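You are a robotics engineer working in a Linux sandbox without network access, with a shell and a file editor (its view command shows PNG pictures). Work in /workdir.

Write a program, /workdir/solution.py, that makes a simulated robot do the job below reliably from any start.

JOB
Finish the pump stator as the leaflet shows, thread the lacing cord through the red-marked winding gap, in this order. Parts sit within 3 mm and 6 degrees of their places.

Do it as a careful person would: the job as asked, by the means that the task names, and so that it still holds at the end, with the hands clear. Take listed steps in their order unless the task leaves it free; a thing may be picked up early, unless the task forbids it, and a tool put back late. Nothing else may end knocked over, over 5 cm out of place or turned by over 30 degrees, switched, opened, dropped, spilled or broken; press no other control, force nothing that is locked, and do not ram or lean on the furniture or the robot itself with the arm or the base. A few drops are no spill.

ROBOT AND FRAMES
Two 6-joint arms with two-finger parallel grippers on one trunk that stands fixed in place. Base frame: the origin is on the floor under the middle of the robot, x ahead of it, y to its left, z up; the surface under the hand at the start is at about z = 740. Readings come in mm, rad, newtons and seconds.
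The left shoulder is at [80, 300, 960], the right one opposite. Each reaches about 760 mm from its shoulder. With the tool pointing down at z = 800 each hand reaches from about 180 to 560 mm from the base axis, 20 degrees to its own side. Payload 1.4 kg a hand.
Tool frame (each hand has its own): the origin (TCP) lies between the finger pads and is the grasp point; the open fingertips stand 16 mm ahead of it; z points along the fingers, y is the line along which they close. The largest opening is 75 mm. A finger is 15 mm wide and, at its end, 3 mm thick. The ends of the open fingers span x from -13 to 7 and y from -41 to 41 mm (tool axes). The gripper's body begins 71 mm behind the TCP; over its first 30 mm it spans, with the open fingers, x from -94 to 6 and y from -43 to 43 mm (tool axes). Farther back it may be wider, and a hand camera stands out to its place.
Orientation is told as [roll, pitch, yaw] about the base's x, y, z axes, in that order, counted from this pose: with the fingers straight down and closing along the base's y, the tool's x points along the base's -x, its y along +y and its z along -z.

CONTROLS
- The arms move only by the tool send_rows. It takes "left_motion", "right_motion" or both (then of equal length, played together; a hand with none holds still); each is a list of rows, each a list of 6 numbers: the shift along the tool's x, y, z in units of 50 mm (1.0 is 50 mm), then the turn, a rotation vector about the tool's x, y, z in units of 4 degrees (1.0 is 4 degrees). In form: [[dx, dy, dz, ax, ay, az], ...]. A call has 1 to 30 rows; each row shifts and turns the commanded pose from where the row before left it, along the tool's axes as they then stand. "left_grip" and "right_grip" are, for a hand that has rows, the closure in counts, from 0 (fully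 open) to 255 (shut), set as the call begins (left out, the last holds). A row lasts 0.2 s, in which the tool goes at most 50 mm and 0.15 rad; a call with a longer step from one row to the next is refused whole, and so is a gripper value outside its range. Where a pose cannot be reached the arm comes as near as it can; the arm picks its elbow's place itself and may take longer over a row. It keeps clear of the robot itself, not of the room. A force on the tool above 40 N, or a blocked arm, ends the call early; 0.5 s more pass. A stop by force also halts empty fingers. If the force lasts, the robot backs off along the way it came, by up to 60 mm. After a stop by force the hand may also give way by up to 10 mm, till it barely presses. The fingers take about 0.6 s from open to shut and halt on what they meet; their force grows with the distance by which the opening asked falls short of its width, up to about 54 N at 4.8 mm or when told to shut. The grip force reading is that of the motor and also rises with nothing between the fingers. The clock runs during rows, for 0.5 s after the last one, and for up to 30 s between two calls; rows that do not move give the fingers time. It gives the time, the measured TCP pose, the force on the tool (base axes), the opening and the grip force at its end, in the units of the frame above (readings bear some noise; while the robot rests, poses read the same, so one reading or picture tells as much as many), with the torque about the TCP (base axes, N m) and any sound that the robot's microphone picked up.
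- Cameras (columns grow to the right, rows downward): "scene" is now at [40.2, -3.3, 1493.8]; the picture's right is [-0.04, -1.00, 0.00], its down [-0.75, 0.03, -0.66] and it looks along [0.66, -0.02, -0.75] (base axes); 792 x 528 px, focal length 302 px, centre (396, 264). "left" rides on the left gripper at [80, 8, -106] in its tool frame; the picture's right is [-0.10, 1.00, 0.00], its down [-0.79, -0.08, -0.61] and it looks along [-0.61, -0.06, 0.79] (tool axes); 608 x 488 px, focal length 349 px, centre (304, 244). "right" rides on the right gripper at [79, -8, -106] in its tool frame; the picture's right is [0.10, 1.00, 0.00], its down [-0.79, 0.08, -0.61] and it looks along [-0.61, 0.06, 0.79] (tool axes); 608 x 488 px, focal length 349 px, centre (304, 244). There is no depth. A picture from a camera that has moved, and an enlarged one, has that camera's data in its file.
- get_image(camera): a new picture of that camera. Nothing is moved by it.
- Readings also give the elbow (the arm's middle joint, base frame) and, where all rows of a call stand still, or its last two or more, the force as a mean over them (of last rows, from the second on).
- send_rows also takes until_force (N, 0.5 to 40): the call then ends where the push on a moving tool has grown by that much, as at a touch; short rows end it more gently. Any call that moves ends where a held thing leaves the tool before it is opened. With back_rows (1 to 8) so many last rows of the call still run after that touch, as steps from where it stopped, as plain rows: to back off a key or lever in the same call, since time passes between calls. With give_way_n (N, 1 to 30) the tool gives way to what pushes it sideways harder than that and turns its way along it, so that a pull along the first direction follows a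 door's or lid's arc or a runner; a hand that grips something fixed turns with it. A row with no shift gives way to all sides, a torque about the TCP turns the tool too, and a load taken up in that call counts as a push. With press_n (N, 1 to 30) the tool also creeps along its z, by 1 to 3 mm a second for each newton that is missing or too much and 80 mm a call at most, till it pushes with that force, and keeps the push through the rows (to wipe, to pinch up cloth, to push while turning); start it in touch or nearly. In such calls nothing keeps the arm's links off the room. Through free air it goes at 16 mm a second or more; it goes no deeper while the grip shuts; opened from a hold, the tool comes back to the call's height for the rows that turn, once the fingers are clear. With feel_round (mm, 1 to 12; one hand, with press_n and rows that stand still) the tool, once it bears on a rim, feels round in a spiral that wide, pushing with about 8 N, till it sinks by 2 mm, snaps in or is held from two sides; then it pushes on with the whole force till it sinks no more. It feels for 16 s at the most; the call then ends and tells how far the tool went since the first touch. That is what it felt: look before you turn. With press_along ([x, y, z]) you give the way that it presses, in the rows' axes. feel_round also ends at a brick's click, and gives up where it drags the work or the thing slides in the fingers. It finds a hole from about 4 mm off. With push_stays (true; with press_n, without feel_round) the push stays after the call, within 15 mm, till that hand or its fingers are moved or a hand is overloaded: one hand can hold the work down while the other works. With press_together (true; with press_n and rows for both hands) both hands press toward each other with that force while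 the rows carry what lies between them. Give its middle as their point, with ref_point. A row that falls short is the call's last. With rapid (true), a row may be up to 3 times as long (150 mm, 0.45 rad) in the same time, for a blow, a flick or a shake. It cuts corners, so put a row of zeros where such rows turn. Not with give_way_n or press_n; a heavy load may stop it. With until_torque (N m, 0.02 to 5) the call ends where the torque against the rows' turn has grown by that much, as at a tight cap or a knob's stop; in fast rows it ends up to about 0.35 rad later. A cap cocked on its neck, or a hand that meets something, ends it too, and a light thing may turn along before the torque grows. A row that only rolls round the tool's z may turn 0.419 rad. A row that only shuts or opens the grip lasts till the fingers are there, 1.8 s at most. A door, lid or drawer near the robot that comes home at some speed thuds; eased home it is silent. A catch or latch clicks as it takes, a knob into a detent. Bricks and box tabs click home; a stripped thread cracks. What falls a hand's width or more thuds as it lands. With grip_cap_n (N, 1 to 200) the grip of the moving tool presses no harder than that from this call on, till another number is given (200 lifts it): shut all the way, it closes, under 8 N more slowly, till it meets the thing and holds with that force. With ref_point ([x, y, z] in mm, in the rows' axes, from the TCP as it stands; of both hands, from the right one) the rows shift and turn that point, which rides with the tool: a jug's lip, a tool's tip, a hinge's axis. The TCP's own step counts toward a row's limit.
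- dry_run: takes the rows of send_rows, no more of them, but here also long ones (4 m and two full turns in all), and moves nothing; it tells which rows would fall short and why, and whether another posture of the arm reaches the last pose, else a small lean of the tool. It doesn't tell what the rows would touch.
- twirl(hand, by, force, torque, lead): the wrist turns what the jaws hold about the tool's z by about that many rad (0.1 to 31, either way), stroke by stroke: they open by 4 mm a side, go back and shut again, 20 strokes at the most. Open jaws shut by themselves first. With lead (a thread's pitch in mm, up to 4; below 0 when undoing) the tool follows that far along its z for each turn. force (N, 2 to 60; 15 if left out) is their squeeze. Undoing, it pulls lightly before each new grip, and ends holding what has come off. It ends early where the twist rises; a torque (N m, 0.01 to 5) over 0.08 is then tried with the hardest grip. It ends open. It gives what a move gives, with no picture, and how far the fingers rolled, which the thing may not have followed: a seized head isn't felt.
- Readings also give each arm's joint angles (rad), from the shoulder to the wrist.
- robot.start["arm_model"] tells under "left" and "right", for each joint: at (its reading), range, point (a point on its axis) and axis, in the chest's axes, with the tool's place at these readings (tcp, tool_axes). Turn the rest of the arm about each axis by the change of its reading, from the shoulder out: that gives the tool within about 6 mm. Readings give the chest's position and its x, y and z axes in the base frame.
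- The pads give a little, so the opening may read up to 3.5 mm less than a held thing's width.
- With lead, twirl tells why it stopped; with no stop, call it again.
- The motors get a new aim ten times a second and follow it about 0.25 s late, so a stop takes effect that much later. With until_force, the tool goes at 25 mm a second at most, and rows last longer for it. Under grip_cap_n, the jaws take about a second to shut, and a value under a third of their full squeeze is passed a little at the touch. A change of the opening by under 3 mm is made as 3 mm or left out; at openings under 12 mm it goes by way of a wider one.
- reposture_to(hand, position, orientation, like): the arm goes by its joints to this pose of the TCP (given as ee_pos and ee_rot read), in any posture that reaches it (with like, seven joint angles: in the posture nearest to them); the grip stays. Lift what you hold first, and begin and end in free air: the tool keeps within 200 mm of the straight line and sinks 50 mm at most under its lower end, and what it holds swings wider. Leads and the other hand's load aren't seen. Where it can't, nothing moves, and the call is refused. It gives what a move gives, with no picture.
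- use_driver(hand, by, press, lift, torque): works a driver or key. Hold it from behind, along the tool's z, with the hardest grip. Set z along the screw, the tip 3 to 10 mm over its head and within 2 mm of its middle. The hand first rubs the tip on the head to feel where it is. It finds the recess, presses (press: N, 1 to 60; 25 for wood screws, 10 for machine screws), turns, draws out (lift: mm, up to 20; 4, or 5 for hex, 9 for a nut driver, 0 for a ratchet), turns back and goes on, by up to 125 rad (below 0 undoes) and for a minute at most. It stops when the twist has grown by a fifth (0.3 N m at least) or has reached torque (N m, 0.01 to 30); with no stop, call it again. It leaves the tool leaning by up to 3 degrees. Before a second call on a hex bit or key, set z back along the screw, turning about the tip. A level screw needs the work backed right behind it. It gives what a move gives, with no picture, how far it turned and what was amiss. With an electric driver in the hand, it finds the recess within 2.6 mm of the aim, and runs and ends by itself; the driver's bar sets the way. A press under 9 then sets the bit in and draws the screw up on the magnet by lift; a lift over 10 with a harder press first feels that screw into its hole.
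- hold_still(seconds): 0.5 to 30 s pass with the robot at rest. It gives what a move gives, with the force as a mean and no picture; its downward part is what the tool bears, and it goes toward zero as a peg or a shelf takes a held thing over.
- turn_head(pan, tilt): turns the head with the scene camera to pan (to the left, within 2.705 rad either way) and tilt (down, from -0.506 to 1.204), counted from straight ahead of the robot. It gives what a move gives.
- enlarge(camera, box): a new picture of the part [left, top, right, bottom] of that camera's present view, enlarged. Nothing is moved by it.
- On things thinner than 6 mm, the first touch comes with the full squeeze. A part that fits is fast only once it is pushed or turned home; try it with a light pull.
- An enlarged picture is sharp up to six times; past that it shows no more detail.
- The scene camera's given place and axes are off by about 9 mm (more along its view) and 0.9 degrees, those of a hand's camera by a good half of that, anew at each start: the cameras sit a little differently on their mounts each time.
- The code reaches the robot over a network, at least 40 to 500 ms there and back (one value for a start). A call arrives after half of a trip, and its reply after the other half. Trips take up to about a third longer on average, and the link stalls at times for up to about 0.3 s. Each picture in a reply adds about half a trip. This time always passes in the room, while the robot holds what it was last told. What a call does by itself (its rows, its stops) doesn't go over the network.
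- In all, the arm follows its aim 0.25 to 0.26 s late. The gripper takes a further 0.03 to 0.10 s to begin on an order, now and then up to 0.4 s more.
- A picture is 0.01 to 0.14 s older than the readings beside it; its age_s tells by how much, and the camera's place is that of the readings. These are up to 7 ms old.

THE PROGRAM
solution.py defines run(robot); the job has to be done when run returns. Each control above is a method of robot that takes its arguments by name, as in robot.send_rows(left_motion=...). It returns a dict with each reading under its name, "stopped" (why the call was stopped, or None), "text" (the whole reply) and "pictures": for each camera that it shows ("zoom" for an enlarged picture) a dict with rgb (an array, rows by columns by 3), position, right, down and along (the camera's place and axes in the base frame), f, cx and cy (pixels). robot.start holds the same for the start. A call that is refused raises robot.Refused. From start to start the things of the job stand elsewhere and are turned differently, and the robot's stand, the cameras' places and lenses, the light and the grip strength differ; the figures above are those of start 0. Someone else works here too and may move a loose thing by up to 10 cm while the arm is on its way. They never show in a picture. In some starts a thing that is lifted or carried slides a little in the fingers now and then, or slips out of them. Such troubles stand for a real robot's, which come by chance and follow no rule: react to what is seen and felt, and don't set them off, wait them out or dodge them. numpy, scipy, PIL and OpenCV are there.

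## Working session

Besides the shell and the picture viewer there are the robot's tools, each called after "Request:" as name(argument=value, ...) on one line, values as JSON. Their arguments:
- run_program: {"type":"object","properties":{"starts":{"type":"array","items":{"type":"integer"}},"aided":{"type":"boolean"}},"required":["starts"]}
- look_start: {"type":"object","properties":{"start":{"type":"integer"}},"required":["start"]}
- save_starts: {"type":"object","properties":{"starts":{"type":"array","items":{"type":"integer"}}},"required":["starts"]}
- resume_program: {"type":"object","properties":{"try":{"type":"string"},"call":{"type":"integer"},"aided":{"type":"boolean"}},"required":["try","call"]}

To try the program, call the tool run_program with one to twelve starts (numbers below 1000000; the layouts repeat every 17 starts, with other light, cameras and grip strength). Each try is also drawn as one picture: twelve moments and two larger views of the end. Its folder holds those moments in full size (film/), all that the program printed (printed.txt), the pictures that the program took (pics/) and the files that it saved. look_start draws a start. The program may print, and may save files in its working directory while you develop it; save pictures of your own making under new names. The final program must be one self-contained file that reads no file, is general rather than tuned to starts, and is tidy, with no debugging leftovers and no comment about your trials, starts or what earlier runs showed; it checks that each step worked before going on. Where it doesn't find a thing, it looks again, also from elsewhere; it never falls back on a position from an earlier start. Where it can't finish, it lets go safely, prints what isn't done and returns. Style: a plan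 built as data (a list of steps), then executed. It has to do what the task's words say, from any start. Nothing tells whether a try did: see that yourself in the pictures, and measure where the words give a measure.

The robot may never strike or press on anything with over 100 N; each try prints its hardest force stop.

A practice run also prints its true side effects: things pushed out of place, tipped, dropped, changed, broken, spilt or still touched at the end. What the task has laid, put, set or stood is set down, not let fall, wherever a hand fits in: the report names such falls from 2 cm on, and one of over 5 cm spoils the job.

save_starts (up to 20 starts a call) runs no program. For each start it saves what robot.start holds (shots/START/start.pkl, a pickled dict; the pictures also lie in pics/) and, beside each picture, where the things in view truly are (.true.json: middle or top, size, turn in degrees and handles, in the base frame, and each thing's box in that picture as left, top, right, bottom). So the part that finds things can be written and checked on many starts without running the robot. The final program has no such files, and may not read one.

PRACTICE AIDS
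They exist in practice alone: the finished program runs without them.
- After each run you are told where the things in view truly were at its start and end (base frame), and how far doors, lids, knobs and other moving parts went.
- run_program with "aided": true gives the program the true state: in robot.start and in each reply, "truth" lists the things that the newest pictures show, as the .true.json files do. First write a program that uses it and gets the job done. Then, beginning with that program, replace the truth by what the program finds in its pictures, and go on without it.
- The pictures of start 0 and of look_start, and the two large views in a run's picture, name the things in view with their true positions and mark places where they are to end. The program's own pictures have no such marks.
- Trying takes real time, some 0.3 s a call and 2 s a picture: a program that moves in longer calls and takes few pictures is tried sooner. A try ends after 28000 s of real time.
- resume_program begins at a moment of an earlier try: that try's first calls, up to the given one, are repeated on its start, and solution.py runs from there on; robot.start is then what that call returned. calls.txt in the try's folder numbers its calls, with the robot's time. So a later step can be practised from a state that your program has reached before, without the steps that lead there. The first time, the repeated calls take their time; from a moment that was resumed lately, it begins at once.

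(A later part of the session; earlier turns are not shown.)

Request:
run_program(starts=[157,158,159,160], aided=true)

```text
start 157: the program ran to its end; ended at 331 s after 126 calls; force stops 0; side effects: none; picture: runs/031_start157/film.png
truly, at the start (base frame, mm): slot wedge middle [496.0, 365.0, 779.0], turned -90.0 degrees; slot wedge middle [496.0, 329.0, 779.0], turned -90.0 degrees; slot wedge middle [496.0, 293.0, 779.0], turned -90.0 degrees; slot wedge middle [496.0, 257.0, 779.0], turned -90.0 degrees; slot wedge middle [496.0, 221.0, 779.0], turned -90.0 degrees; slot wedge middle [496.0, 185.0, 779.0], turned -90.0 degrees; phase separator middle [475.0, -200.0, 766.0], turned -90.0 degrees; phase separator middle [475.0, -248.0, 766.0], turned -90.0 degrees; phase separator middle [475.0, -296.0, 766.0], turned -90.0 degrees; red lead sleeve middle [475.0, -382.0, 782.0], turned -90.0 degrees; yellow lead sleeve middle [475.0, -419.0, 782.0], turned -90.0 degrees; blue lead sleeve middle [475.0, -345.0, 782.0], turned -90.0 degrees; lacing cord middle [453.0, -54.0, 772.0]; red-marked winding gap top [504.0, 4.0, 843.0], turned -45.0 degrees; lacing bodkin middle [479.0, -106.0, 755.0], turned -87.0 degrees; yellow patch lead middle [450.0, 549.0, 743.0]
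truly, at the end (base frame, mm): slot wedge middle [496.0, 365.0, 779.0], turned -90.0 degrees; slot wedge middle [496.0, 329.0, 779.0], turned -90.0 degrees; slot wedge middle [496.0, 293.0, 779.0], turned -90.0 degrees; slot wedge middle [496.0, 257.0, 779.0], turned -90.0 degrees; slot wedge middle [496.0, 221.0, 779.0], turned -90.0 degrees; slot wedge middle [496.0, 185.0, 779.0], turned -90.0 degrees; phase separator middle [600.0, 66.0, 868.0], turned -69.0 degrees; phase separator middle [475.0, -248.0, 766.0], turned -90.0 degrees; phase separator middle [475.0, -296.0, 766.0], turned -90.0 degrees; red lead sleeve middle [475.0, -382.0, 782.0], turned -90.0 degrees; blue lead sleeve middle [475.0, -345.0, 782.0], turned -90.0 degrees; lacing cord middle [453.0, -54.0, 772.0]; red-marked winding gap top [504.0, 4.0, 843.0], turned -45.0 degrees; lacing bodkin middle [479.0, -106.0, 755.0], turned -87.0 degrees; pump stator leaflet middle [801.0, -49.0, 873.0], turned -96.0 degrees

start 158: the program ran to its end; ended at 399 s after 145 calls; force stops 0; side effects: none; picture: runs/031_start158/film.png
truly, at the start (base frame, mm): slot wedge middle [496.0, 365.0, 779.0], turned -90.0 degrees; slot wedge middle [496.0, 329.0, 779.0], turned -90.0 degrees; slot wedge middle [496.0, 293.0, 779.0], turned -90.0 degrees; slot wedge middle [496.0, 257.0, 779.0], turned -90.0 degrees; slot wedge middle [496.0, 221.0, 779.0], turned -90.0 degrees; slot wedge middle [496.0, 185.0, 779.0], turned -90.0 degrees; phase separator middle [475.0, -200.0, 766.0], turned -90.0 degrees; phase separator middle [475.0, -248.0, 766.0], turned -90.0 degrees; phase separator middle [475.0, -296.0, 766.0], turned -90.0 degrees; red lead sleeve middle [475.0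, -382.0, 782.0], turned -90.0 degrees; yellow lead sleeve middle [475.0, -419.0, 782.0], turned -90.0 degrees; blue lead sleeve middle [475.0, -345.0, 782.0], turned -90.0 degrees; lacing cord middle [453.0, -55.0, 772.0]; red-marked winding gap top [504.0, 4.0, 843.0], turned -45.0 degrees; lacing bodkin middle [480.0, -117.0, 755.0], turned -86.0 degrees; yellow patch lead middle [450.0, 549.0, 743.0]
truly, at the end (base frame, mm): slot wedge middle [496.0, 365.0, 779.0], turned -90.0 degrees; slot wedge middle [496.0, 329.0, 779.0], turned -90.0 degrees; slot wedge middle [496.0, 293.0, 779.0], turned -90.0 degrees; slot wedge middle [496.0, 257.0, 779.0], turned -90.0 degrees; slot wedge middle [496.0, 221.0, 779.0], turned -90.0 degrees; slot wedge middle [496.0, 185.0, 779.0], turned -90.0 degrees; phase separator middle [600.0, 66.0, 867.0], turned -69.0 degrees; phase separator middle [475.0, -248.0, 766.0], turned -90.0 degrees; phase separator middle [475.0, -296.0, 766.0], turned -90.0 degrees; red lead sleeve middle [475.0, -382.0, 782.0], turned -90.0 degrees; yellow lead sleeve middle [475.0, -419.0, 782.0], turned -90.0 degrees; blue lead sleeve middle [475.0, -345.0, 782.0], turned -90.0 degrees; lacing cord middle [400.0, 24.0, 772.0]; red-marked winding gap top [504.0, 4.0, 843.0], turned -45.0 degrees; pump stator leaflet middle [822.0, 34.0, 873.0], turned -86.0 degrees; lacing bodkin middle [342.0, -34.0, 742.0], turned 142.0 degrees

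start 159: the program ran to its end; ended at 387 s after 163 calls; force stops 0; side effects: none; picture: runs/031_start159/film.png
truly, at the start (base frame, mm): slot wedge middle [496.0, 415.0, 779.0], turned -90.0 degrees; slot wedge middle [496.0, 379.0, 779.0], turned -90.0 degrees; slot wedge middle [496.0, 343.0, 779.0], turned -90.0 degrees; slot wedge middle [496.0, 307.0, 779.0], turned -90.0 degrees; slot wedge middle [496.0, 271.0, 779.0], turned -90.0 degrees; slot wedge middle [496.0, 235.0, 779.0], turned -90.0 degrees; phase separator middle [475.0, -150.0, 766.0], turned -90.0 degrees; phase separator middle [475.0, -198.0, 766.0], turned -90.0 degrees; phase separator middle [475.0, -246.0, 766.0], turned -90.0 degrees; red lead sleeve middle [475.0, -332.0, 782.0], turned -90.0 degrees; yellow lead sleeve middle [475.0, -369.0, 782.0], turned -90.0 degrees; blue lead sleeve middle [475.0, -295.0, 782.0], turned -90.0 degrees; lacing cord middle [451.0, -5.0, 772.0]; red-marked winding gap top [504.0, 54.0, 843.0], turned -45.0 degrees; yellow patch lead middle [450.0, 599.0, 743.0]; yellow plug middle [424.0, 710.0, 746.0], turned 0.0 degrees
truly, at the end (base frame, mm): slot wedge middle [496.0, 343.0, 779.0], turned -90.0 degrees; slot wedge middle [496.0, 307.0, 779.0], turned -90.0 degrees; slot wedge middle [496.0, 271.0, 779.0], turned -90.0 degrees; slot wedge middle [496.0, 235.0, 779.0], turned -90.0 degrees; phase separator middle [600.0, 117.0, 867.0], turned -68.0 degrees; phase separator middle [475.0, -198.0, 766.0], turned -90.0 degrees; phase separator middle [475.0, -246.0, 766.0], turned -90.0 degrees; red lead sleeve middle [475.0, -332.0, 782.0], turned -90.0 degrees; yellow lead sleeve middle [475.0, -369.0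, 782.0], turned -90.0 degrees; blue lead sleeve middle [475.0, -295.0, 782.0], turned -90.0 degrees; lacing cord middle [451.0, -5.0, 772.0]; red-marked winding gap top [504.0, 54.0, 843.0], turned -45.0 degrees; lacing bodkin middle [473.0, -70.0, 755.0], turned -85.0 degrees; pump stator leaflet middle [775.0, 102.0, 873.0], turned -73.0 degrees

start 160: the program ran to its end; ended at 149 s after 47 calls; force stops 0; side effects: ws paper0 is still touched; picture: runs/031_start160/film.png
truly, at the start (base frame, mm): slot wedge middle [446.0, 465.0, 779.0], turned -90.0 degrees; slot wedge middle [446.0, 429.0, 779.0], turned -90.0 degrees; slot wedge middle [446.0, 393.0, 779.0], turned -90.0 degrees; slot wedge middle [446.0, 357.0, 779.0], turned -90.0 degrees; slot wedge middle [446.0, 321.0, 779.0], turned -90.0 degrees; slot wedge middle [446.0, 285.0, 779.0], turned -90.0 degrees; phase separator middle [425.0, -100.0, 766.0], turned -90.0 degrees; phase separator middle [425.0, -148.0, 766.0], turned -90.0 degrees; phase separator middle [425.0, -196.0, 766.0], turned -90.0 degrees; red lead sleeve middle [425.0, -282.0, 782.0], turned -90.0 degrees; yellow lead sleeve middle [425.0, -319.0, 782.0], turned -90.0 degrees; blue lead sleeve middle [425.0, -245.0, 782.0], turned -90.0 degrees; lacing cord middle [400.0, 45.0, 773.0]; red-marked winding gap top [454.0, 104.0, 843.0], turned -45.0 degrees; lacing bodkin middle [419.0, -19.0, 755.0], turned -89.0 degrees; pump stator leaflet middle [764.0, 241.0, 873.0], turned -82.0 degrees
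truly, at the end (base frame, mm): slot wedge middle [446.0, 465.0, 779.0], turned -90.0 degrees; slot wedge middle [446.0, 429.0, 779.0], turned -90.0 degrees; slot wedge middle [446.0, 393.0, 779.0], turned -90.0 degrees; slot wedge middle [446.0, 357.0, 779.0], turned -90.0 degrees; slot wedge middle [446.0, 321.0, 779.0], turned -90.0 degrees; slot wedge middle [446.0, 285.0, 779.0], turned -90.0 degrees; phase separator middle [371.0, -17.0, 818.0], turned 57.0 degrees; phase separator middle [425.0, -148.0, 766.0], turned -90.0 degrees; phase separator middle [425.0, -196.0, 766.0], turned -90.0 degrees; red lead sleeve middle [425.0, -282.0, 782.0], turned -90.0 degrees; yellow lead sleeve middle [425.0, -319.0, 782.0], turned -90.0 degrees; blue lead sleeve middle [425.0, -245.0, 782.0], turned -90.0 degrees; lacing cord middle [400.0, 45.0, 773.0]; red-marked winding gap top [454.0, 104.0, 843.0], turned -45.0 degrees; lacing bodkin middle [419.0, -19.0, 755.0], turned -89.0 degrees
exception
```

```bash
cd /workdir/runs; for s in 157 158 159 160; do echo == $s; sed -n '/===== 11/,$p' 031_start$s/log.txt | grep -E "TROUBLE|STOPPED|TRUTH|laid|closed|chain|held|lying|study|Error|Unreach|TEXT" | cut -c1-190 | head -32; done
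```

```text
== 157
  103 c33 t107 chain 18.29 [('left', 68)] 0.00 
  121 c45 t140 closed 0.00 [-1.18 -0.06  0.06 -0.09 -0.22  0.28] [-0.47  0.62  1.  ] 
  125 c47 t143 held phase separator 0.99 73 [-0.2  -0.31  0.01 -0.44  0.58  0.59] [ov14]
  142 c58 t165 TRUTH phase separator [-156.  -92.  -93.] t90 y-13 
  142 c58 t165 CHECKPOINT 58 laid 
  151 c61 t175 lying phase separator [((0.41), (0.9), ([-158.,  -93.,  -89.]), ([-0.22, -0.97,  0.  ])), ((0.4), (0.92), ([-158.,  -93.,  -89.]), ([-0.22, -0.97,  0.  ])), ((0.35), (0.78), (
  159 c63 t182 study [(0, (0.92), (1.0), ([-160.9,  -93.2,  -91.1]), ([ 1.  ,  0.05, -0.  ])), (0, (0.68), (0.92), ([-161.2,  -93.1,  -94.3]), ([-1.  , -0.07, -0.01])), (0, (0.42), (0.44), (
  166 c65 t192 study [((0.92), (0.94), (1.0), ([-160. ,  -95.4,  -90.6]), ([ 1.  ,  0.03, -0.  ])), ((0.68), (0.6), (0.75), ([-162.5,  -94.8,  -93.4]), ([-1.  , -0.04, -0.  ])), ((0.42), (0.
  166 c65 t192 TRUTH phase separator [-156.  -92.  -93.] t90 y-13 
  185 c65 t192 chain 85.15 [('right', 72), ('left', 69)] 0.00 
  208 c74 t234 closed 27.90 [-0.28  0.66 -0.61  0.04 -0.17 -0.08] [0.93 0.43 0.57] 
  212 c76 t237 held phase separator 0.99 103 [ 0.97  0.04 -0.06  0.18  0.   -0.18] [ov22]
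  213 c76 t237 chain 50.02 [('right', 168), ('left', 69)] 0.00 
  221 c78 t244 held phase separator 0.99 103 [ 0.94  0.09 -0.06  0.14  0.03 -0.09] [ov23]
  240 c86 t265 closed 0.00 [-0.5   0.94  0.07  0.03 -0.07  0.15] [0.08 0.36 0.52] 
  244 c89 t269 held phase separator 0.97 78 [-0.31  0.32 -0.44  0.17  0.67  0.45] [ov26]
  245 c89 t269 chain 15.84 [('left', 168)] 0.00 
  264 c94 t282 held phase separator 0.90 70 [-0.01  0.3  -0.51  0.39  0.17  0.15] [ov30]
  275 c101 t294 held phase separator 0.88 70 [-0.11  0.27 -0.48  0.42  0.34  0.16] [ov34]
  283 c106 t300 held phase separator 0.81 52 [-0.1   0.08 -0.21  0.18  0.32  0.15] [ov38]
  294 c113 t310 held phase separator 0.63 27 [-0.03 -0.03  0.03 -0.04  0.13  0.14] [ov42]
  307 c121 t321 held phase separator 0.81 35 [-0.07 -0.05  0.06 -0.08  0.17  0.08] [ov46]
  314 c125 t328 TRUTH pse a20.9 r58.9 z33 t0 y-69 
  315 c126 t328 TRUTH pse a20.9 r58.9 z33 t0 y-69 | lacing bodkin [ -66. -151.  -80.] t0 y-87 
== 158
  103 c31 t106 chain 18.71 [('left', 68)] 0.00 
  120 c41 t138 closed 0.10 [-1.15  0.55 -0.31 -0.11 -0.27  0.19] [-1.26  1.65  0.78] 
  123 c43 t142 held phase separator 0.80 59 [ 0.07  0.16 -0.44  0.35  0.27  0.94] [ov14]
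  146 c55 t171 TRUTH phase separator [-126. -149.  -92.] t90 y22 
  146 c55 t171 CHECKPOINT 55 laid 
  153 c57 t179 lying phase separator [((0.34), (0.76), ([-127., -150.,  -89.]), ([ 0.33, -0.94, -0.  ])), ((0.34), (0.77), ([-128., -150.,  -89.]), ([ 0.33, -0.94, -0.  ])), ((0.31), (0.76),
  162 c59 t186 study [(0, (0.69), (0.78), ([-130.8, -149. ,  -91.1]), ([-1.  ,  0.05, -0.08])), (0, (0.62), (0.69), ([-128.6, -148.1,  -90.9]), ([ 1.  , -0.  ,  0.04])), (0, (0.34), (0.37), 
  170 c61 t195 study [((0.69), (0.61), (0.65), ([-129.9, -148.6,  -91.5]), ([-1.  ,  0.05,  0.  ])), ((0.62), (0.54), (0.53), ([-129.8, -148.5,  -86.3]), ([ 1.  , -0.01,  0.01])), ((0.35), (
  170 c61 t195 TRUTH phase separator [-126. -149.  -92.] t90 y22 
  188 c61 t195 chain 78.26 [('right', 159), ('left', 68)] 0.00 
  210 c68 t234 closed 27.80 [ 0.2   0.53 -0.76 -0.18  0.1  -0.37] [-1.36 -0.41  0.39] 
  215 c70 t237 held phase separator 0.96 126 [-0.69  1.27 -0.06 -0.53  0.19  0.4 ] [ov22]
  217 c70 t237 chain 47.42 [('right', 168), ('left', 69)] 0.00 
  231 c72 t246 held phase separator 0.96 126 [-0.56  1.22 -0.02 -0.57  0.14  0.37] [ov23]
  274 c81 t267 closed 0.30 [-0.69 -0.45 -0.59  0.31 -0.16  0.36] [-1.2   0.8   1.27] 
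  284 c84 t272 held phase separator 0.76 58 [-0.16 -0.26  0.11 -0.29  0.77  1.22] [ov26]
  285 c84 t272 chain 14.94 [('left', 168)] 0.00 
  305 c89 t284 held phase separator 0.68 49 [-0.89 -0.08 -0.01 -0.13  0.68 -0.41] [ov30]
  316 c95 t297 held phase separator 0.76 58 [-0.22 -0.06  0.13  0.01  0.78  1.1 ] [ov34]
  327 c101 t306 held phase separator 0.77 55 [-0.17 -0.15  0.04 -0.15  0.69  1.04] [ov38]
  333 c104 t311 held phase separator 0.74 43 [-0.14 -0.21  0.1  -0.27  0.59  0.97] [ov42]
  345 c111 t323 held phase separator 0.89 40 [-0.16  0.02 -0.12  0.09  0.36  0.3 ] [ov46]
  358 c119 t335 held phase separator 0.83 35 [-0.19 -0.   -0.05  0.03  0.4   0.21] [ov50]
  365 c123 t343 TRUTH pse a21.1 r61.1 z33 t10 y-69 
  402 c144 t395 TRUTH pse a20.9 r58.9 z32 t0 y-69 
  404 c145 t395 TRUTH pse a20.9 r58.9 z32 t0 y-69 | lacing bodkin [-203.  -79.  -93.] t90 y142 
== 159
   97 c31 t96 chain 18.83 [('left', 68)] 0.00 
  114 c40 t122 closed 0.00 [ 1.32 -0.41 -0.03  0.21 -0.39  0.3 ] [ 1.06 -0.4   0.37] 
  117 c42 t125 held phase separator 1.00 65 [ 0.18 -0.15  0.52 -0.17  0.07  0.26] [ov14]
  133 c52 t146 TEXT ['left hand out of reach, approached as far as the arm can: row 4 (row 4: joint 4 at its end (1 is at the shoulder); short by 12.0 mm and 0.0 rad)'] 
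  133 c52 t146 TRUTH phase separator [-184. -156.  -93.] t90 y-20 
  133 c52 t146 CHECKPOINT 52 laid 
  140 c54 t154 lying phase separator [((0.45), (0.91), ([-186., -157.,  -89.]), ([-0.34, -0.94, -0.  ])), ((0.43), (0.9), ([-186., -157.,  -89.]), ([-0.34, -0.94, -0.  ])), ((0.41), (0.88), 
  149 c56 t161 study [(0, (0.75), (0.98), ([-192.2, -159.5,  -95.3]), ([-1.  ,  0.06, -0.01])), (0, (0.96), (1.0), ([-192.5, -159.5,  -92.9]), ([ 1.  , -0.02,  0.01])), (0, (0.43), (0.43), (
  153 c57 t169 TEXT ["right hand out of reach, approached as far as the arm can: row 13 (row 13: the arm would meet the robot's body; short by 4.0 mm and 0.035 rad)"] 
  153 c58 t169 TROUBLE the right arm was stopped: out of reach Traceback (most recent call last):
    chain = self.plan_for(seat)
    part.T = self.study(type(part)(T), camera, np.hypot(*(apply(T, part.middle) - part.centre)[:2]) > 60)
  File "/workdir/dev/hands.py", line 248, in study
  159 c60 t175 lying phase separator [((0.41), (0.89), ([-185., -157.,  -89.]), ([-0.34, -0.94, -0.  ])), ((0.4), (0.82), ([-186., -157.,  -89.]), ([-0.34, -0.94, -0.  ])), ((0.4), (0.86), (
  168 c62 t182 study [(0, (0.96), (1.0), ([-191.2, -159.5,  -92.6]), ([ 1.  , -0.03,  0.01])), (0, (0.83), (0.98), ([-190.8, -159.6,  -94.4]), ([-1.  ,  0.07,  0.01])), (0, (0.43), (0.44), (
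  177 c64 t190 study [((0.96), (0.94), (0.98), ([-189.2, -158.9,  -88.7]), ([1.  , 0.01, 0.  ])), ((0.83), (0.54), (0.72), ([-190.1, -158.6,  -90.5]), ([-1.  ,  0.08, -0.03])), ((0.43), (0.3
  177 c64 t190 TRUTH phase separator [-184. -156.  -93.] t90 y-20 
  192 c64 t190 chain 85.29 [('right', 72), ('left', 69)] 0.00 
  213 c74 t230 closed 27.80 [-0.24 -0.05 -0.03 -0.74 -0.7  -0.3 ] [-0.46 -0.52  1.52] 
  217 c76 t232 held phase separator 1.00 103 [-0.21 -0.99  0.11  0.44  0.31  0.15] [ov26]
  218 c76 t232 chain 50.03 [('right', 168), ('left', 69)] 0.00 
  225 c78 t238 held phase separator 1.00 103 [-0.13 -0.89  0.11  0.44  0.26  0.18] [ov27]
  250 c90 t264 closed 0.10 [-0.64 -0.91 -0.05  0.93  0.45  0.78] [-0.01  0.2   0.26] 
  253 c93 t268 held phase separator 0.98 90 [-0.2   0.34 -0.46  0.58  1.21  1.69] [ov30]
  254 c93 t268 chain 15.55 [('left', 168)] 0.00 
  271 c99 t281 held phase separator 0.83 77 [-0.17  0.26 -0.64  0.47  0.5   0.64] [ov34]
  283 c107 t293 held phase separator 0.92 85 [-0.25  0.3  -0.67  0.54  0.84  1.42] [ov38]
  290 c112 t299 held phase separator 0.93 86 [-0.25  0.23 -0.58  0.42  0.84  1.43] [ov42]
  309 c126 t318 held phase separator 0.88 44 [-0.06 -0.    0.   -0.    0.09  0.12] [ov46]
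  321 c134 t328 held phase separator 0.84 41 [-0.13  0.01  0.01 -0.    0.15  0.21] [ov50]
  328 c138 t334 TRUTH pse a22.0 r61.5 z33 t10 y-68 
  365 c162 t384 TRUTH pse a21.8 r59.2 z32 t0 y-68 
== 160
   99 c32 t103 chain 1.95 [('left', 55)] 0.00 
  115 c41 t130 closed 0.20 [-0.06  1.09  0.1   0.22  0.13 -0.22] [ 0.7  -0.51  0.56] 
  120 c43 t132 held phase separator 0.53 58 [ 0.83 -0.36  0.8  -0.01 -0.77  0.38] [ov14]
  139 c47 t149 TEXT ['left hand out of reach, approached as far as the arm can: row 7 (row 7: joint 6 at its end (1 is at the shoulder); short by 13.0 mm and 0.087 rad)'] 
```

```bash
cd /workdir; rm -rf runs/031*/ov runs/031*/cp; cp -r dev/bak/c11 /tmp/c11 2>/dev/null; mkdir -p dev/bak/c12; cp dev/{geom,vision,shapes,body,arm,bench,eyes,grips,hands,work,lace,job}.py dev/bak/c12/; cp /tmp/sol.py dev/bak/final_031.py; echo '{"all":{"limit":9000}}' > dev/drive.json; du -sh runs
```

```text
200M	runs
```

Request:
run_program(starts=[161,162,163,164,165,166,167,168,169,170,171,172], aided=true)

```text
start 161: the program ran to its end; ended at 1286 s after 725 calls; force stops 0; side effects: none; picture: runs/032_start161/film.png
truly, at the start (base frame, mm): slot wedge middle [546.0, 315.0, 779.0], turned -90.0 degrees; slot wedge middle [546.0, 279.0, 779.0], turned -90.0 degrees; slot wedge middle [546.0, 243.0, 779.0], turned -90.0 degrees; slot wedge middle [546.0, 207.0, 779.0], turned -90.0 degrees; slot wedge middle [546.0, 171.0, 779.0], turned -90.0 degrees; slot wedge middle [546.0, 135.0, 779.0], turned -90.0 degrees; phase separator middle [525.0, -250.0, 766.0], turned -90.0 degrees; phase separator middle [525.0, -298.0, 766.0], turned -90.0 degrees; phase separator middle [525.0, -346.0, 766.0], turned -90.0 degrees; red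 lead sleeve middle [525.0, -432.0, 782.0], turned -90.0 degrees; yellow lead sleeve middle [525.0, -469.0, 782.0], turned -90.0 degrees; blue lead sleeve middle [525.0, -395.0, 782.0], turned -90.0 degrees; lacing cord middle [501.0, -105.0, 772.0]; red-marked winding gap top [554.0, -46.0, 843.0], turned -45.0 degrees; yellow patch lead middle [500.0, 499.0, 743.0]; blue patch lead middle [600.0, 499.0, 743.0]
truly, at the end (base frame, mm): slot wedge middle [639.0, 4.0, 813.0], turned -79.0 degrees; slot wedge middle [620.0, -42.0, 813.0], turned -145.0 degrees; slot wedge middle [632.0, -30.0, 813.0], turned -126.0 degrees; slot wedge middle [639.0, -14.0, 813.0], turned -101.0 degrees; slot wedge middle [632.0, 20.0, 813.0], turned -56.0 degrees; slot wedge middle [620.0, 32.0, 813.0], turned -35.0 degrees; phase separator middle [650.0, 16.0, 867.0], turned -68.0 degrees; phase separator middle [650.0, -27.0, 867.0], turned -113.0 degrees; phase separator middle [617.0, -60.0, 868.0], turned -158.0 degrees; red lead sleeve middle [621.0, 56.0, 896.0], turned -55.0 degrees; yellow lead sleeve middle [594.0, 61.0, 896.0], turned 41.0 degrees; blue lead sleeve middle [570.0, 57.0, 895.0], turned 17.0 degrees; lacing cord middle [523.0, -15.0, 824.0]; red-marked winding gap top [554.0, -46.0, 843.0], turned -45.0 degrees; yellow patch lead middle [500.0, 499.0, 743.0]; yellow plug middle [474.0, 610.0, 746.0], turned 0.0 degrees

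start 162: the program ran to its end; ended at 1727 s after 909 calls; force stops 1, the hardest at 40 N; side effects: none; picture: runs/032_start162/film.png
truly, at the start (base frame, mm): slot wedge middle [496.0, 365.0, 779.0], turned -90.0 degrees; slot wedge middle [496.0, 329.0, 779.0], turned -90.0 degrees; slot wedge middle [496.0, 293.0, 779.0], turned -90.0 degrees; slot wedge middle [496.0, 257.0, 779.0], turned -90.0 degrees; slot wedge middle [496.0, 221.0, 779.0], turned -90.0 degrees; slot wedge middle [496.0, 185.0, 779.0], turned -90.0 degrees; phase separator middle [475.0, -200.0, 766.0], turned -90.0 degrees; phase separator middle [475.0, -248.0, 766.0], turned -90.0 degrees; phase separator middle [475.0, -296.0, 766.0], turned -90.0 degrees; red lead sleeve middle [475.0, -382.0, 782.0], turned -90.0 degrees; yellow lead sleeve middle [475.0, -419.0, 782.0], turned -90.0 degrees; blue lead sleeve middle [475.0, -345.0, 782.0], turned -90.0 degrees; lacing cord middle [452.0, -54.0, 772.0]; red-marked winding gap top [504.0, 4.0, 843.0], turned -45.0 degrees; lacing bodkin middle [474.0, -108.0, 755.0], turned -86.0 degrees; yellow patch lead middle [450.0, 549.0, 743.0]
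truly, at the end (base frame, mm): slot wedge middle [589.0, 36.0, 813.0], turned -101.0 degrees; slot wedge middle [589.0, 54.0, 813.0], turned -79.0 degrees; slot wedge middle [570.0, 8.0, 813.0], turned -147.0 degrees; slot wedge middle [582.0, 70.0, 813.0], turned -55.0 degrees; slot wedge middle [582.0, 20.0, 813.0], turned -125.0 degrees; slot wedge middle [570.0, 82.0, 813.0], turned -31.0 degrees; phase separator middle [600.0, 68.0, 868.0], turned -70.0 degrees; phase separator middle [600.0, 22.0, 868.0], turned -113.0 degrees; phase separator middle [568.0, -9.0, 868.0], turned -157.0 degrees; red lead sleeve middle [571.0, 107.0, 896.0], turned -76.0 degrees; yellow lead sleeve middle [545.0, 111.0, 896.0], turned 31.0 degrees; blue lead sleeve middle [520.0, 106.0, 896.0], turned 19.0 degrees; lacing cord middle [470.0, 34.0, 823.0]; red-marked winding gap top [504.0, 4.0, 843.0], turned -45.0 degrees; yellow patch lead middle [450.0, 549.0, 743.0]; yellow plug middle [424.0, 660.0, 746.0], turned 0.0 degrees

start 163: the program ran to its end; ended at 1486 s after 727 calls; force stops 0; side effects: none; picture: runs/032_start163/film.png
truly, at the start (base frame, mm): slot wedge middle [496.0, 265.0, 779.0], turned -90.0 degrees; slot wedge middle [496.0, 229.0, 779.0], turned -90.0 degrees; slot wedge middle [496.0, 193.0, 779.0], turned -90.0 degrees; slot wedge middle [496.0, 157.0, 779.0], turned -90.0 degrees; slot wedge middle [496.0, 121.0, 779.0], turned -90.0 degrees; slot wedge middle [496.0, 85.0, 779.0], turned -90.0 degrees; phase separator middle [475.0, -300.0, 766.0], turned -90.0 degrees; phase separator middle [475.0, -348.0, 766.0], turned -90.0 degrees; phase separator middle [475.0, -396.0, 766.0], turned -90.0 degrees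; red lead sleeve middle [475.0, -482.0, 782.0], turned -90.0 degrees; yellow lead sleeve middle [475.0, -519.0, 782.0], turned -90.0 degrees; blue lead sleeve middle [475.0, -445.0, 782.0], turned -90.0 degrees; lacing cord middle [451.0, -154.0, 772.0]; red-marked winding gap top [504.0, -96.0, 843.0], turned -45.0 degrees; yellow patch lead middle [450.0, 449.0, 743.0]; blue patch lead middle [550.0, 449.0, 743.0]
truly, at the end (base frame, mm): slot wedge middle [570.0, -93.0, 813.0], turned -147.0 degrees; slot wedge middle [589.0, -64.0, 813.0], turned -103.0 degrees; slot wedge middle [582.0, -80.0, 813.0], turned -123.0 degrees; slot wedge middle [589.0, -46.0, 813.0], turned -79.0 degrees; slot wedge middle [570.0, -18.0, 813.0], turned -35.0 degrees; slot wedge middle [582.0, -30.0, 813.0], turned -54.0 degrees; phase separator middle [601.0, -34.0, 867.0], turned -68.0 degrees; phase separator middle [600.0, -77.0, 868.0], turned -113.0 degrees; phase separator middle [568.0, -109.0, 868.0], turned -157.0 degrees; red lead sleeve middle [571.0, 6.0, 896.0], turned -56.0 degrees; yellow lead sleeve middle [545.0, 11.0, 896.0], turned -31.0 degrees; blue lead sleeve middle [520.0, 6.0, 896.0], turned 23.0 degrees; lacing cord middle [473.0, -68.0, 823.0]; red-marked winding gap top [504.0, -96.0, 843.0], turned -45.0 degrees; yellow patch lead middle [450.0, 449.0, 743.0]; yellow plug middle [424.0, 560.0, 746.0], turned 0.0 degrees

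start 164: the program ran to its end; ended at 1514 s after 732 calls; force stops 0; side effects: none; picture: runs/032_start164/film.png
truly, at the start (base frame, mm): slot wedge middle [546.0, 265.0, 779.0], turned -90.0 degrees; slot wedge middle [546.0, 229.0, 779.0], turned -90.0 degrees; slot wedge middle [546.0, 193.0, 779.0], turned -90.0 degrees; slot wedge middle [546.0, 157.0, 779.0], turned -90.0 degrees; slot wedge middle [546.0, 121.0, 779.0], turned -90.0 degrees; slot wedge middle [546.0, 85.0, 779.0], turned -90.0 degrees; phase separator middle [525.0, -300.0, 766.0], turned -90.0 degrees; phase separator middle [525.0, -348.0, 766.0], turned -90.0 degrees; phase separator middle [525.0, -396.0, 766.0], turned -90.0 degrees; red lead sleeve middle [525.0, -482.0, 782.0], turned -90.0 degrees; yellow lead sleeve middle [525.0, -519.0, 782.0], turned -90.0 degrees; blue lead sleeve middle [525.0, -445.0, 782.0], turned -90.0 degrees; lacing cord middle [502.0, -154.0, 772.0]; red-marked winding gap top [554.0, -96.0, 843.0], turned -45.0 degrees; yellow patch lead middle [500.0, 449.0, 743.0]; blue patch lead middle [600.0, 449.0, 743.0]
truly, at the end (base frame, mm): slot wedge middle [632.0, -80.0, 813.0], turned -125.0 degrees; slot wedge middle [620.0, -92.0, 813.0], turned -147.0 degrees; slot wedge middle [639.0, -64.0, 813.0], turned -101.0 degrees; slot wedge middle [639.0, -47.0, 813.0], turned -79.0 degrees; slot wedge middle [632.0, -30.0, 813.0], turned -56.0 degrees; slot wedge middle [619.0, -18.0, 813.0], turned -35.0 degrees; phase separator middle [650.0, -33.0, 868.0], turned -68.0 degrees; phase separator middle [650.0, -78.0, 868.0], turned -114.0 degrees; phase separator middle [618.0, -110.0, 868.0], turned -157.0 degrees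; red lead sleeve middle [620.0, 7.0, 896.0], turned -28.0 degrees; yellow lead sleeve middle [596.0, 11.0, 896.0], turned -30.0 degrees; blue lead sleeve middle [570.0, 7.0, 896.0], turned 44.0 degrees; lacing cord middle [522.0, -67.0, 823.0]; red-marked winding gap top [554.0, -96.0, 843.0], turned -45.0 degrees; yellow plug middle [474.0, 560.0, 746.0], turned 0.0 degrees; yellow patch lead middle [500.0, 449.0, 743.0]

start 165: the program ran to its end; ended at 1339 s after 730 calls; force stops 0; side effects: none; picture: runs/032_start165/film.png
truly, at the start (base frame, mm): slot wedge middle [496.0, 415.0, 779.0], turned -90.0 degrees; slot wedge middle [496.0, 379.0, 779.0], turned -90.0 degrees; slot wedge middle [496.0, 343.0, 779.0], turned -90.0 degrees; slot wedge middle [496.0, 307.0, 779.0], turned -90.0 degrees; slot wedge middle [496.0, 271.0, 779.0], turned -90.0 degrees; slot wedge middle [496.0, 235.0, 779.0], turned -90.0 degrees; phase separator middle [475.0, -150.0, 766.0], turned -90.0 degrees; phase separator middle [475.0, -198.0, 766.0], turned -90.0 degrees; phase separator middle [475.0, -246.0, 766.0], turned -90.0 degrees; red lead sleeve middle [475.0, -332.0, 782.0], turned -90.0 degrees; yellow lead sleeve middle [475.0, -369.0, 782.0], turned -90.0 degrees; blue lead sleeve middle [475.0, -295.0, 782.0], turned -90.0 degrees; lacing cord middle [452.0, -4.0, 772.0]; red-marked winding gap top [504.0, 54.0, 843.0], turned -45.0 degrees; yellow patch lead middle [450.0, 599.0, 743.0]; yellow plug middle [424.0, 710.0, 746.0], turned 0.0 degrees
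truly, at the end (base frame, mm): slot wedge middle [582.0, 71.0, 813.0], turned -124.0 degrees; slot wedge middle [582.0, 120.0, 813.0], turned -57.0 degrees; slot wedge middle [570.0, 57.0, 813.0], turned -147.0 degrees; slot wedge middle [589.0, 86.0, 813.0], turned -101.0 degrees; slot wedge middle [589.0, 104.0, 813.0], turned -80.0 degrees; slot wedge middle [570.0, 132.0, 813.0], turned -34.0 degrees; phase separator middle [599.0, 119.0, 868.0], turned -67.0 degrees; phase separator middle [599.0, 72.0, 868.0], turned -113.0 degrees; phase separator middle [569.0, 41.0, 868.0], turned -157.0 degrees; red lead sleeve middle [570.0, 156.0, 896.0], turned -81.0 degrees; yellow lead sleeve middle [545.0, 160.0, 896.0], turned -52.0 degrees; blue lead sleeve middle [520.0, 155.0, 896.0], turned -62.0 degrees; lacing cord middle [472.0, 76.0, 823.0]; red-marked winding gap top [504.0, 54.0, 843.0], turned -45.0 degrees; yellow patch lead middle [450.0, 599.0, 743.0]; yellow plug middle [424.0, 710.0, 746.0], turned 0.0 degrees

start 166: the program ran to its end; ended at 1855 s after 876 calls; force stops 0; side effects: none; picture: runs/032_start166/film.png
truly, at the start (base frame, mm): slot wedge middle [496.0, 365.0, 779.0], turned -90.0 degrees; slot wedge middle [496.0, 329.0, 779.0], turned -90.0 degrees; slot wedge middle [496.0, 293.0, 779.0], turned -90.0 degrees; slot wedge middle [496.0, 257.0, 779.0], turned -90.0 degrees; slot wedge middle [496.0, 221.0, 779.0], turned -90.0 degrees; slot wedge middle [496.0, 185.0, 779.0], turned -90.0 degrees; phase separator middle [475.0, -200.0, 766.0], turned -90.0 degrees; phase separator middle [475.0, -248.0, 766.0], turned -90.0 degrees; phase separator middle [475.0, -296.0, 766.0], turned -90.0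 degrees; red lead sleeve middle [475.0, -382.0, 782.0], turned -90.0 degrees; yellow lead sleeve middle [475.0, -419.0, 782.0], turned -90.0 degrees; blue lead sleeve middle [475.0, -345.0, 782.0], turned -90.0 degrees; lacing cord middle [451.0, -54.0, 772.0]; red-marked winding gap top [504.0, 4.0, 843.0], turned -45.0 degrees; lacing bodkin middle [474.0, -102.0, 755.0], turned -95.0 degrees; yellow patch lead middle [450.0, 549.0, 743.0]
truly, at the end (base frame, mm): slot wedge middle [582.0, 70.0, 813.0], turned -56.0 degrees; slot wedge middle [589.0, 36.0, 813.0], turned -100.0 degrees; slot wedge middle [582.0, 20.0, 813.0], turned -124.0 degrees; slot wedge middle [570.0, 8.0, 813.0], turned -144.0 degrees; slot wedge middle [589.0, 53.0, 813.0], turned -79.0 degrees; slot wedge middle [570.0, 82.0, 813.0], turned -30.0 degrees; phase separator middle [600.0, 67.0, 868.0], turned -68.0 degrees; phase separator middle [600.0, 23.0, 868.0], turned -113.0 degrees; phase separator middle [568.0, -10.0, 868.0], turned -156.0 degrees; red lead sleeve middle [571.0, 105.0, 895.0], turned -57.0 degrees; yellow lead sleeve middle [546.0, 111.0, 896.0], turned -30.0 degrees; blue lead sleeve middle [520.0, 106.0, 896.0], turned -69.0 degrees; lacing cord middle [473.0, 32.0, 823.0]; red-marked winding gap top [504.0, 4.0, 843.0], turned -45.0 degrees; yellow patch lead middle [450.0, 549.0, 743.0]; yellow plug middle [424.0, 660.0, 746.0], turned 0.0 degrees

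start 167: the program ran to its end; ended at 1637 s after 903 calls; force stops 0; side effects: none; picture: runs/032_start167/film.png
truly, at the start (base frame, mm): slot wedge middle [546.0, 315.0, 779.0], turned -90.0 degrees; slot wedge middle [546.0, 279.0, 779.0], turned -90.0 degrees; slot wedge middle [546.0, 243.0, 779.0], turned -90.0 degrees; slot wedge middle [546.0, 207.0, 779.0], turned -90.0 degrees; slot wedge middle [546.0, 171.0, 779.0], turned -90.0 degrees; slot wedge middle [546.0, 135.0, 779.0], turned -90.0 degrees; phase separator middle [525.0, -250.0, 766.0], turned -90.0 degrees; phase separator middle [525.0, -298.0, 766.0], turned -90.0 degrees; phase separator middle [525.0, -346.0, 766.0], turned -90.0 degrees; red lead sleeve middle [525.0, -432.0, 782.0], turned -90.0 degrees; yellow lead sleeve middle [525.0, -469.0, 782.0], turned -90.0 degrees; lacing cord middle [503.0, -103.0, 772.0]; red-marked winding gap top [554.0, -46.0, 843.0], turned -45.0 degrees; lacing bodkin middle [533.0, -153.0, 755.0], turned -92.0 degrees; yellow patch lead middle [500.0, 499.0, 743.0]; blue patch lead middle [600.0, 499.0, 743.0]
truly, at the end (base frame, mm): slot wedge middle [639.0, 4.0, 813.0], turned -79.0 degrees; slot wedge middle [632.0, -29.0, 813.0], turned -124.0 degrees; slot wedge middle [620.0, -42.0, 813.0], turned -146.0 degrees; slot wedge middle [639.0, -13.0, 813.0], turned -101.0 degrees; slot wedge middle [632.0, 20.0, 813.0], turned -57.0 degrees; slot wedge middle [620.0, 33.0, 813.0], turned -34.0 degrees; phase separator middle [651.0, 16.0, 868.0], turned -69.0 degrees; phase separator middle [616.0, -60.0, 868.0], turned -159.0 degrees; phase separator middle [650.0, -27.0, 867.0], turned -113.0 degrees; red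 lead sleeve middle [621.0, 56.0, 896.0], turned -53.0 degrees; yellow lead sleeve middle [595.0, 61.0, 896.0], turned 40.0 degrees; blue lead sleeve middle [570.0, 56.0, 896.0], turned 19.0 degrees; lacing cord middle [520.0, -15.0, 823.0]; red-marked winding gap top [554.0, -46.0, 843.0], turned -45.0 degrees; yellow patch lead middle [500.0, 499.0, 743.0]; yellow plug middle [474.0, 610.0, 746.0], turned 0.0 degrees

start 168: the program ran to its end; ended at 1249 s after 728 calls; force stops 0; side effects: none; picture: runs/032_start168/film.png
truly, at the start (base frame, mm): slot wedge middle [496.0, 365.0, 779.0], turned -90.0 degrees; slot wedge middle [496.0, 329.0, 779.0], turned -90.0 degrees; slot wedge middle [496.0, 293.0, 779.0], turned -90.0 degrees; slot wedge middle [496.0, 257.0, 779.0], turned -90.0 degrees; slot wedge middle [496.0, 221.0, 779.0], turned -90.0 degrees; slot wedge middle [496.0, 185.0, 779.0], turned -90.0 degrees; phase separator middle [475.0, -200.0, 766.0], turned -90.0 degrees; phase separator middle [475.0, -248.0, 766.0], turned -90.0 degrees; phase separator middle [475.0, -296.0, 766.0], turned -90.0 degrees; red lead sleeve middle [475.0, -382.0, 782.0], turned -90.0 degrees; yellow lead sleeve middle [475.0, -419.0, 782.0], turned -90.0 degrees; blue lead sleeve middle [475.0, -345.0, 782.0], turned -90.0 degrees; lacing cord middle [451.0, -55.0, 773.0]; red-marked winding gap top [504.0, 4.0, 843.0], turned -45.0 degrees; yellow patch lead middle [450.0, 549.0, 743.0]; blue patch lead middle [550.0, 549.0, 743.0]
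truly, at the end (base frame, mm): slot wedge middle [589.0, 36.0, 813.0], turned -104.0 degrees; slot wedge middle [582.0, 70.0, 813.0], turned -56.0 degrees; slot wedge middle [582.0, 20.0, 813.0], turned -124.0 degrees; slot wedge middle [589.0, 54.0, 813.0], turned -76.0 degrees; slot wedge middle [569.0, 8.0, 813.0], turned -147.0 degrees; slot wedge middle [570.0, 82.0, 813.0], turned -34.0 degrees; phase separator middle [600.0, 67.0, 867.0], turned -68.0 degrees; phase separator middle [600.0, 22.0, 868.0], turned -115.0 degrees; phase separator middle [567.0, -10.0, 868.0], turned -158.0 degrees; red lead sleeve middle [570.0, 106.0, 896.0], turned -25.0 degrees; yellow lead sleeve middle [545.0, 111.0, 896.0], turned -28.0 degrees; blue lead sleeve middle [519.0, 106.0, 896.0], turned -53.0 degrees; lacing cord middle [473.0, 33.0, 823.0]; red-marked winding gap top [504.0, 4.0, 843.0], turned -45.0 degrees; yellow patch lead middle [450.0, 549.0, 743.0]; yellow plug middle [424.0, 660.0, 746.0], turned 0.0 degrees

start 169: the program ran to its end; ended at 2842 s after 1442 calls; force stops 0; side effects: none; picture: runs/032_start169/film.png
truly, at the start (base frame, mm): slot wedge middle [446.0, 465.0, 779.0], turned -90.0 degrees; slot wedge middle [446.0, 429.0, 779.0], turned -90.0 degrees; slot wedge middle [446.0, 393.0, 779.0], turned -90.0 degrees; slot wedge middle [446.0, 357.0, 779.0], turned -90.0 degrees; slot wedge middle [446.0, 321.0, 779.0], turned -90.0 degrees; slot wedge middle [446.0, 285.0, 779.0], turned -90.0 degrees; phase separator middle [425.0, -100.0, 766.0], turned -90.0 degrees; phase separator middle [425.0, -148.0, 766.0], turned -90.0 degrees; phase separator middle [425.0, -196.0, 766.0], turned -90.0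 degrees; red lead sleeve middle [425.0, -282.0, 782.0], turned -90.0 degrees; yellow lead sleeve middle [425.0, -319.0, 782.0], turned -90.0 degrees; blue lead sleeve middle [425.0, -245.0, 782.0], turned -90.0 degrees; lacing cord middle [406.0, 47.0, 772.0]; red-marked winding gap top [454.0, 104.0, 843.0], turned -45.0 degrees; lacing bodkin middle [443.0, -6.0, 742.0], turned -90.0 degrees; yellow patch lead middle [400.0, 649.0, 743.0]
truly, at the end (base frame, mm): slot wedge middle [532.0, 170.0, 813.0], turned -56.0 degrees; slot wedge middle [520.0, 182.0, 813.0], turned -34.0 degrees; slot wedge middle [538.0, 154.0, 813.0], turned -79.0 degrees; slot wedge middle [539.0, 136.0, 813.0], turned -102.0 degrees; slot wedge middle [532.0, 120.0, 813.0], turned -124.0 degrees; slot wedge middle [520.0, 108.0, 813.0], turned -146.0 degrees; phase separator middle [550.0, 167.0, 868.0], turned -67.0 degrees; phase separator middle [549.0, 122.0, 868.0], turned -112.0 degrees; phase separator middle [518.0, 90.0, 868.0], turned -156.0 degrees; red lead sleeve middle [520.0, 206.0, 896.0], turned -90.0 degrees; yellow lead sleeve middle [495.0, 211.0, 896.0], turned 33.0 degrees; blue lead sleeve middle [470.0, 205.0, 896.0], turned -65.0 degrees; lacing cord middle [419.0, 129.0, 824.0]; red-marked winding gap top [454.0, 104.0, 843.0], turned -45.0 degrees; lacing bodkin middle [381.0, 220.0, 741.0], turned -119.0 degrees; yellow patch lead middle [400.0, 649.0, 743.0]

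start 170: the program ran to its end; ended at 1503 s after 892 calls; force stops 0; side effects: none; picture: runs/032_start170/film.png
truly, at the start (base frame, mm): slot wedge middle [546.0, 365.0, 779.0], turned -90.0 degrees; slot wedge middle [546.0, 329.0, 779.0], turned -90.0 degrees; slot wedge middle [546.0, 293.0, 779.0], turned -90.0 degrees; slot wedge middle [546.0, 257.0, 779.0], turned -90.0 degrees; slot wedge middle [546.0, 221.0, 779.0], turned -90.0 degrees; slot wedge middle [546.0, 185.0, 779.0], turned -90.0 degrees; phase separator middle [525.0, -200.0, 766.0], turned -90.0 degrees; phase separator middle [525.0, -248.0, 766.0], turned -90.0 degrees; phase separator middle [525.0, -296.0, 766.0], turned -90.0 degrees; red lead sleeve middle [525.0, -382.0, 782.0], turned -90.0 degrees; yellow lead sleeve middle [525.0, -419.0, 782.0], turned -90.0 degrees; blue lead sleeve middle [525.0, -345.0, 782.0], turned -90.0 degrees; lacing cord middle [500.0, -54.0, 772.0]; red-marked winding gap top [554.0, 4.0, 843.0], turned -45.0 degrees; yellow patch lead middle [500.0, 549.0, 743.0]; blue patch lead middle [600.0, 549.0, 743.0]
truly, at the end (base frame, mm): slot wedge middle [639.0, 54.0, 813.0], turned -77.0 degrees; slot wedge middle [632.0, 20.0, 813.0], turned -125.0 degrees; slot wedge middle [620.0, 8.0, 813.0], turned -147.0 degrees; slot wedge middle [620.0, 82.0, 813.0], turned -33.0 degrees; slot wedge middle [639.0, 37.0, 813.0], turned -101.0 degrees; slot wedge middle [632.0, 70.0, 813.0], turned -59.0 degrees; phase separator middle [651.0, 68.0, 868.0], turned -68.0 degrees; phase separator middle [649.0, 22.0, 868.0], turned -113.0 degrees; phase separator middle [618.0, -10.0, 868.0], turned -157.0 degrees; red lead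 sleeve middle [620.0, 105.0, 896.0], turned -79.0 degrees; yellow lead sleeve middle [596.0, 111.0, 896.0], turned -54.0 degrees; blue lead sleeve middle [570.0, 106.0, 896.0], turned 11.0 degrees; lacing cord middle [524.0, 26.0, 823.0]; red-marked winding gap top [554.0, 4.0, 843.0], turned -45.0 degrees; yellow patch lead middle [500.0, 549.0, 743.0]; yellow plug middle [474.0, 660.0, 746.0], turned 0.0 degrees

start 171: the program ran to its end; ended at 1699 s after 857 calls; force stops 0; side effects: none; picture: runs/032_start171/film.png
truly, at the start (base frame, mm): slot wedge middle [496.0, 365.0, 779.0], turned -90.0 degrees; slot wedge middle [496.0, 329.0, 779.0], turned -90.0 degrees; slot wedge middle [496.0, 293.0, 779.0], turned -90.0 degrees; slot wedge middle [496.0, 257.0, 779.0], turned -90.0 degrees; slot wedge middle [496.0, 221.0, 779.0], turned -90.0 degrees; slot wedge middle [496.0, 185.0, 779.0], turned -90.0 degrees; phase separator middle [475.0, -200.0, 766.0], turned -90.0 degrees; phase separator middle [475.0, -248.0, 766.0], turned -90.0 degrees; phase separator middle [475.0, -296.0, 766.0], turned -90.0 degrees; red lead sleeve middle [475.0, -382.0, 782.0], turned -90.0 degrees; yellow lead sleeve middle [475.0, -419.0, 782.0], turned -90.0 degrees; blue lead sleeve middle [475.0, -345.0, 782.0], turned -90.0 degrees; lacing cord middle [454.0, -55.0, 772.0]; red-marked winding gap top [504.0, 4.0, 843.0], turned -45.0 degrees; lacing bodkin middle [488.0, -113.0, 746.0], turned -91.0 degrees; yellow patch lead middle [450.0, 549.0, 743.0]
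truly, at the end (base frame, mm): slot wedge middle [589.0, 37.0, 813.0], turned -101.0 degrees; slot wedge middle [570.0, 8.0, 813.0], turned -146.0 degrees; slot wedge middle [582.0, 20.0, 813.0], turned -124.0 degrees; slot wedge middle [589.0, 54.0, 813.0], turned -77.0 degrees; slot wedge middle [582.0, 70.0, 813.0], turned -56.0 degrees; slot wedge middle [570.0, 82.0, 813.0], turned -34.0 degrees; phase separator middle [601.0, 67.0, 868.0], turned -68.0 degrees; phase separator middle [600.0, 23.0, 868.0], turned -112.0 degrees; phase separator middle [568.0, -9.0, 868.0], turned -157.0 degrees; red lead sleeve middle [570.0, 106.0, 896.0], turned -74.0 degrees; yellow lead sleeve middle [545.0, 111.0, 896.0], turned 39.0 degrees; blue lead sleeve middle [520.0, 106.0, 896.0], turned 18.0 degrees; lacing cord middle [472.0, 33.0, 824.0]; red-marked winding gap top [504.0, 4.0, 843.0], turned -45.0 degrees; yellow patch lead middle [450.0, 549.0, 743.0]; yellow plug middle [424.0, 660.0, 746.0], turned 0.0 degrees

start 172: the program ran to its end; ended at 1214 s after 700 calls; force stops 0; side effects: none; picture: runs/032_start172/film.png
truly, at the start (base frame, mm): slot wedge middle [496.0, 315.0, 779.0], turned -90.0 degrees; slot wedge middle [496.0, 279.0, 779.0], turned -90.0 degrees; slot wedge middle [496.0, 243.0, 779.0], turned -90.0 degrees; slot wedge middle [496.0, 207.0, 779.0], turned -90.0 degrees; slot wedge middle [496.0, 171.0, 779.0], turned -90.0 degrees; slot wedge middle [496.0, 135.0, 779.0], turned -90.0 degrees; phase separator middle [475.0, -250.0, 766.0], turned -90.0 degrees; phase separator middle [475.0, -298.0, 766.0], turned -90.0 degrees; phase separator middle [475.0, -346.0, 766.0], turned -90.0 degrees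; red lead sleeve middle [475.0, -432.0, 782.0], turned -90.0 degrees; yellow lead sleeve middle [475.0, -469.0, 782.0], turned -90.0 degrees; blue lead sleeve middle [475.0, -395.0, 782.0], turned -90.0 degrees; lacing cord middle [453.0, -103.0, 772.0]; red-marked winding gap top [504.0, -46.0, 843.0], turned -45.0 degrees; lacing bodkin middle [481.0, -153.0, 755.0], turned -86.0 degrees; yellow patch lead middle [450.0, 499.0, 743.0]
truly, at the end (base frame, mm): slot wedge middle [582.0, -30.0, 813.0], turned -119.0 degrees; slot wedge middle [589.0, -14.0, 813.0], turned -102.0 degrees; slot wedge middle [570.0, -42.0, 813.0], turned -149.0 degrees; slot wedge middle [589.0, 4.0, 813.0], turned -79.0 degrees; slot wedge middle [582.0, 20.0, 813.0], turned -55.0 degrees; slot wedge middle [569.0, 32.0, 813.0], turned -33.0 degrees; phase separator middle [600.0, 17.0, 868.0], turned -68.0 degrees; phase separator middle [599.0, -28.0, 868.0], turned -113.0 degrees; phase separator middle [568.0, -60.0, 868.0], turned -158.0 degrees; red lead sleeve middle [570.0, 56.0, 896.0], turned -55.0 degrees; yellow lead sleeve middle [546.0, 61.0, 896.0], turned -30.0 degrees; blue lead sleeve middle [520.0, 57.0, 896.0], turned -55.0 degrees; lacing cord middle [473.0, -16.0, 824.0]; red-marked winding gap top [504.0, -46.0, 843.0], turned -45.0 degrees; yellow patch lead middle [450.0, 499.0, 743.0]; yellow plug middle [424.0, 610.0, 746.0], turned 0.0 degrees
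```

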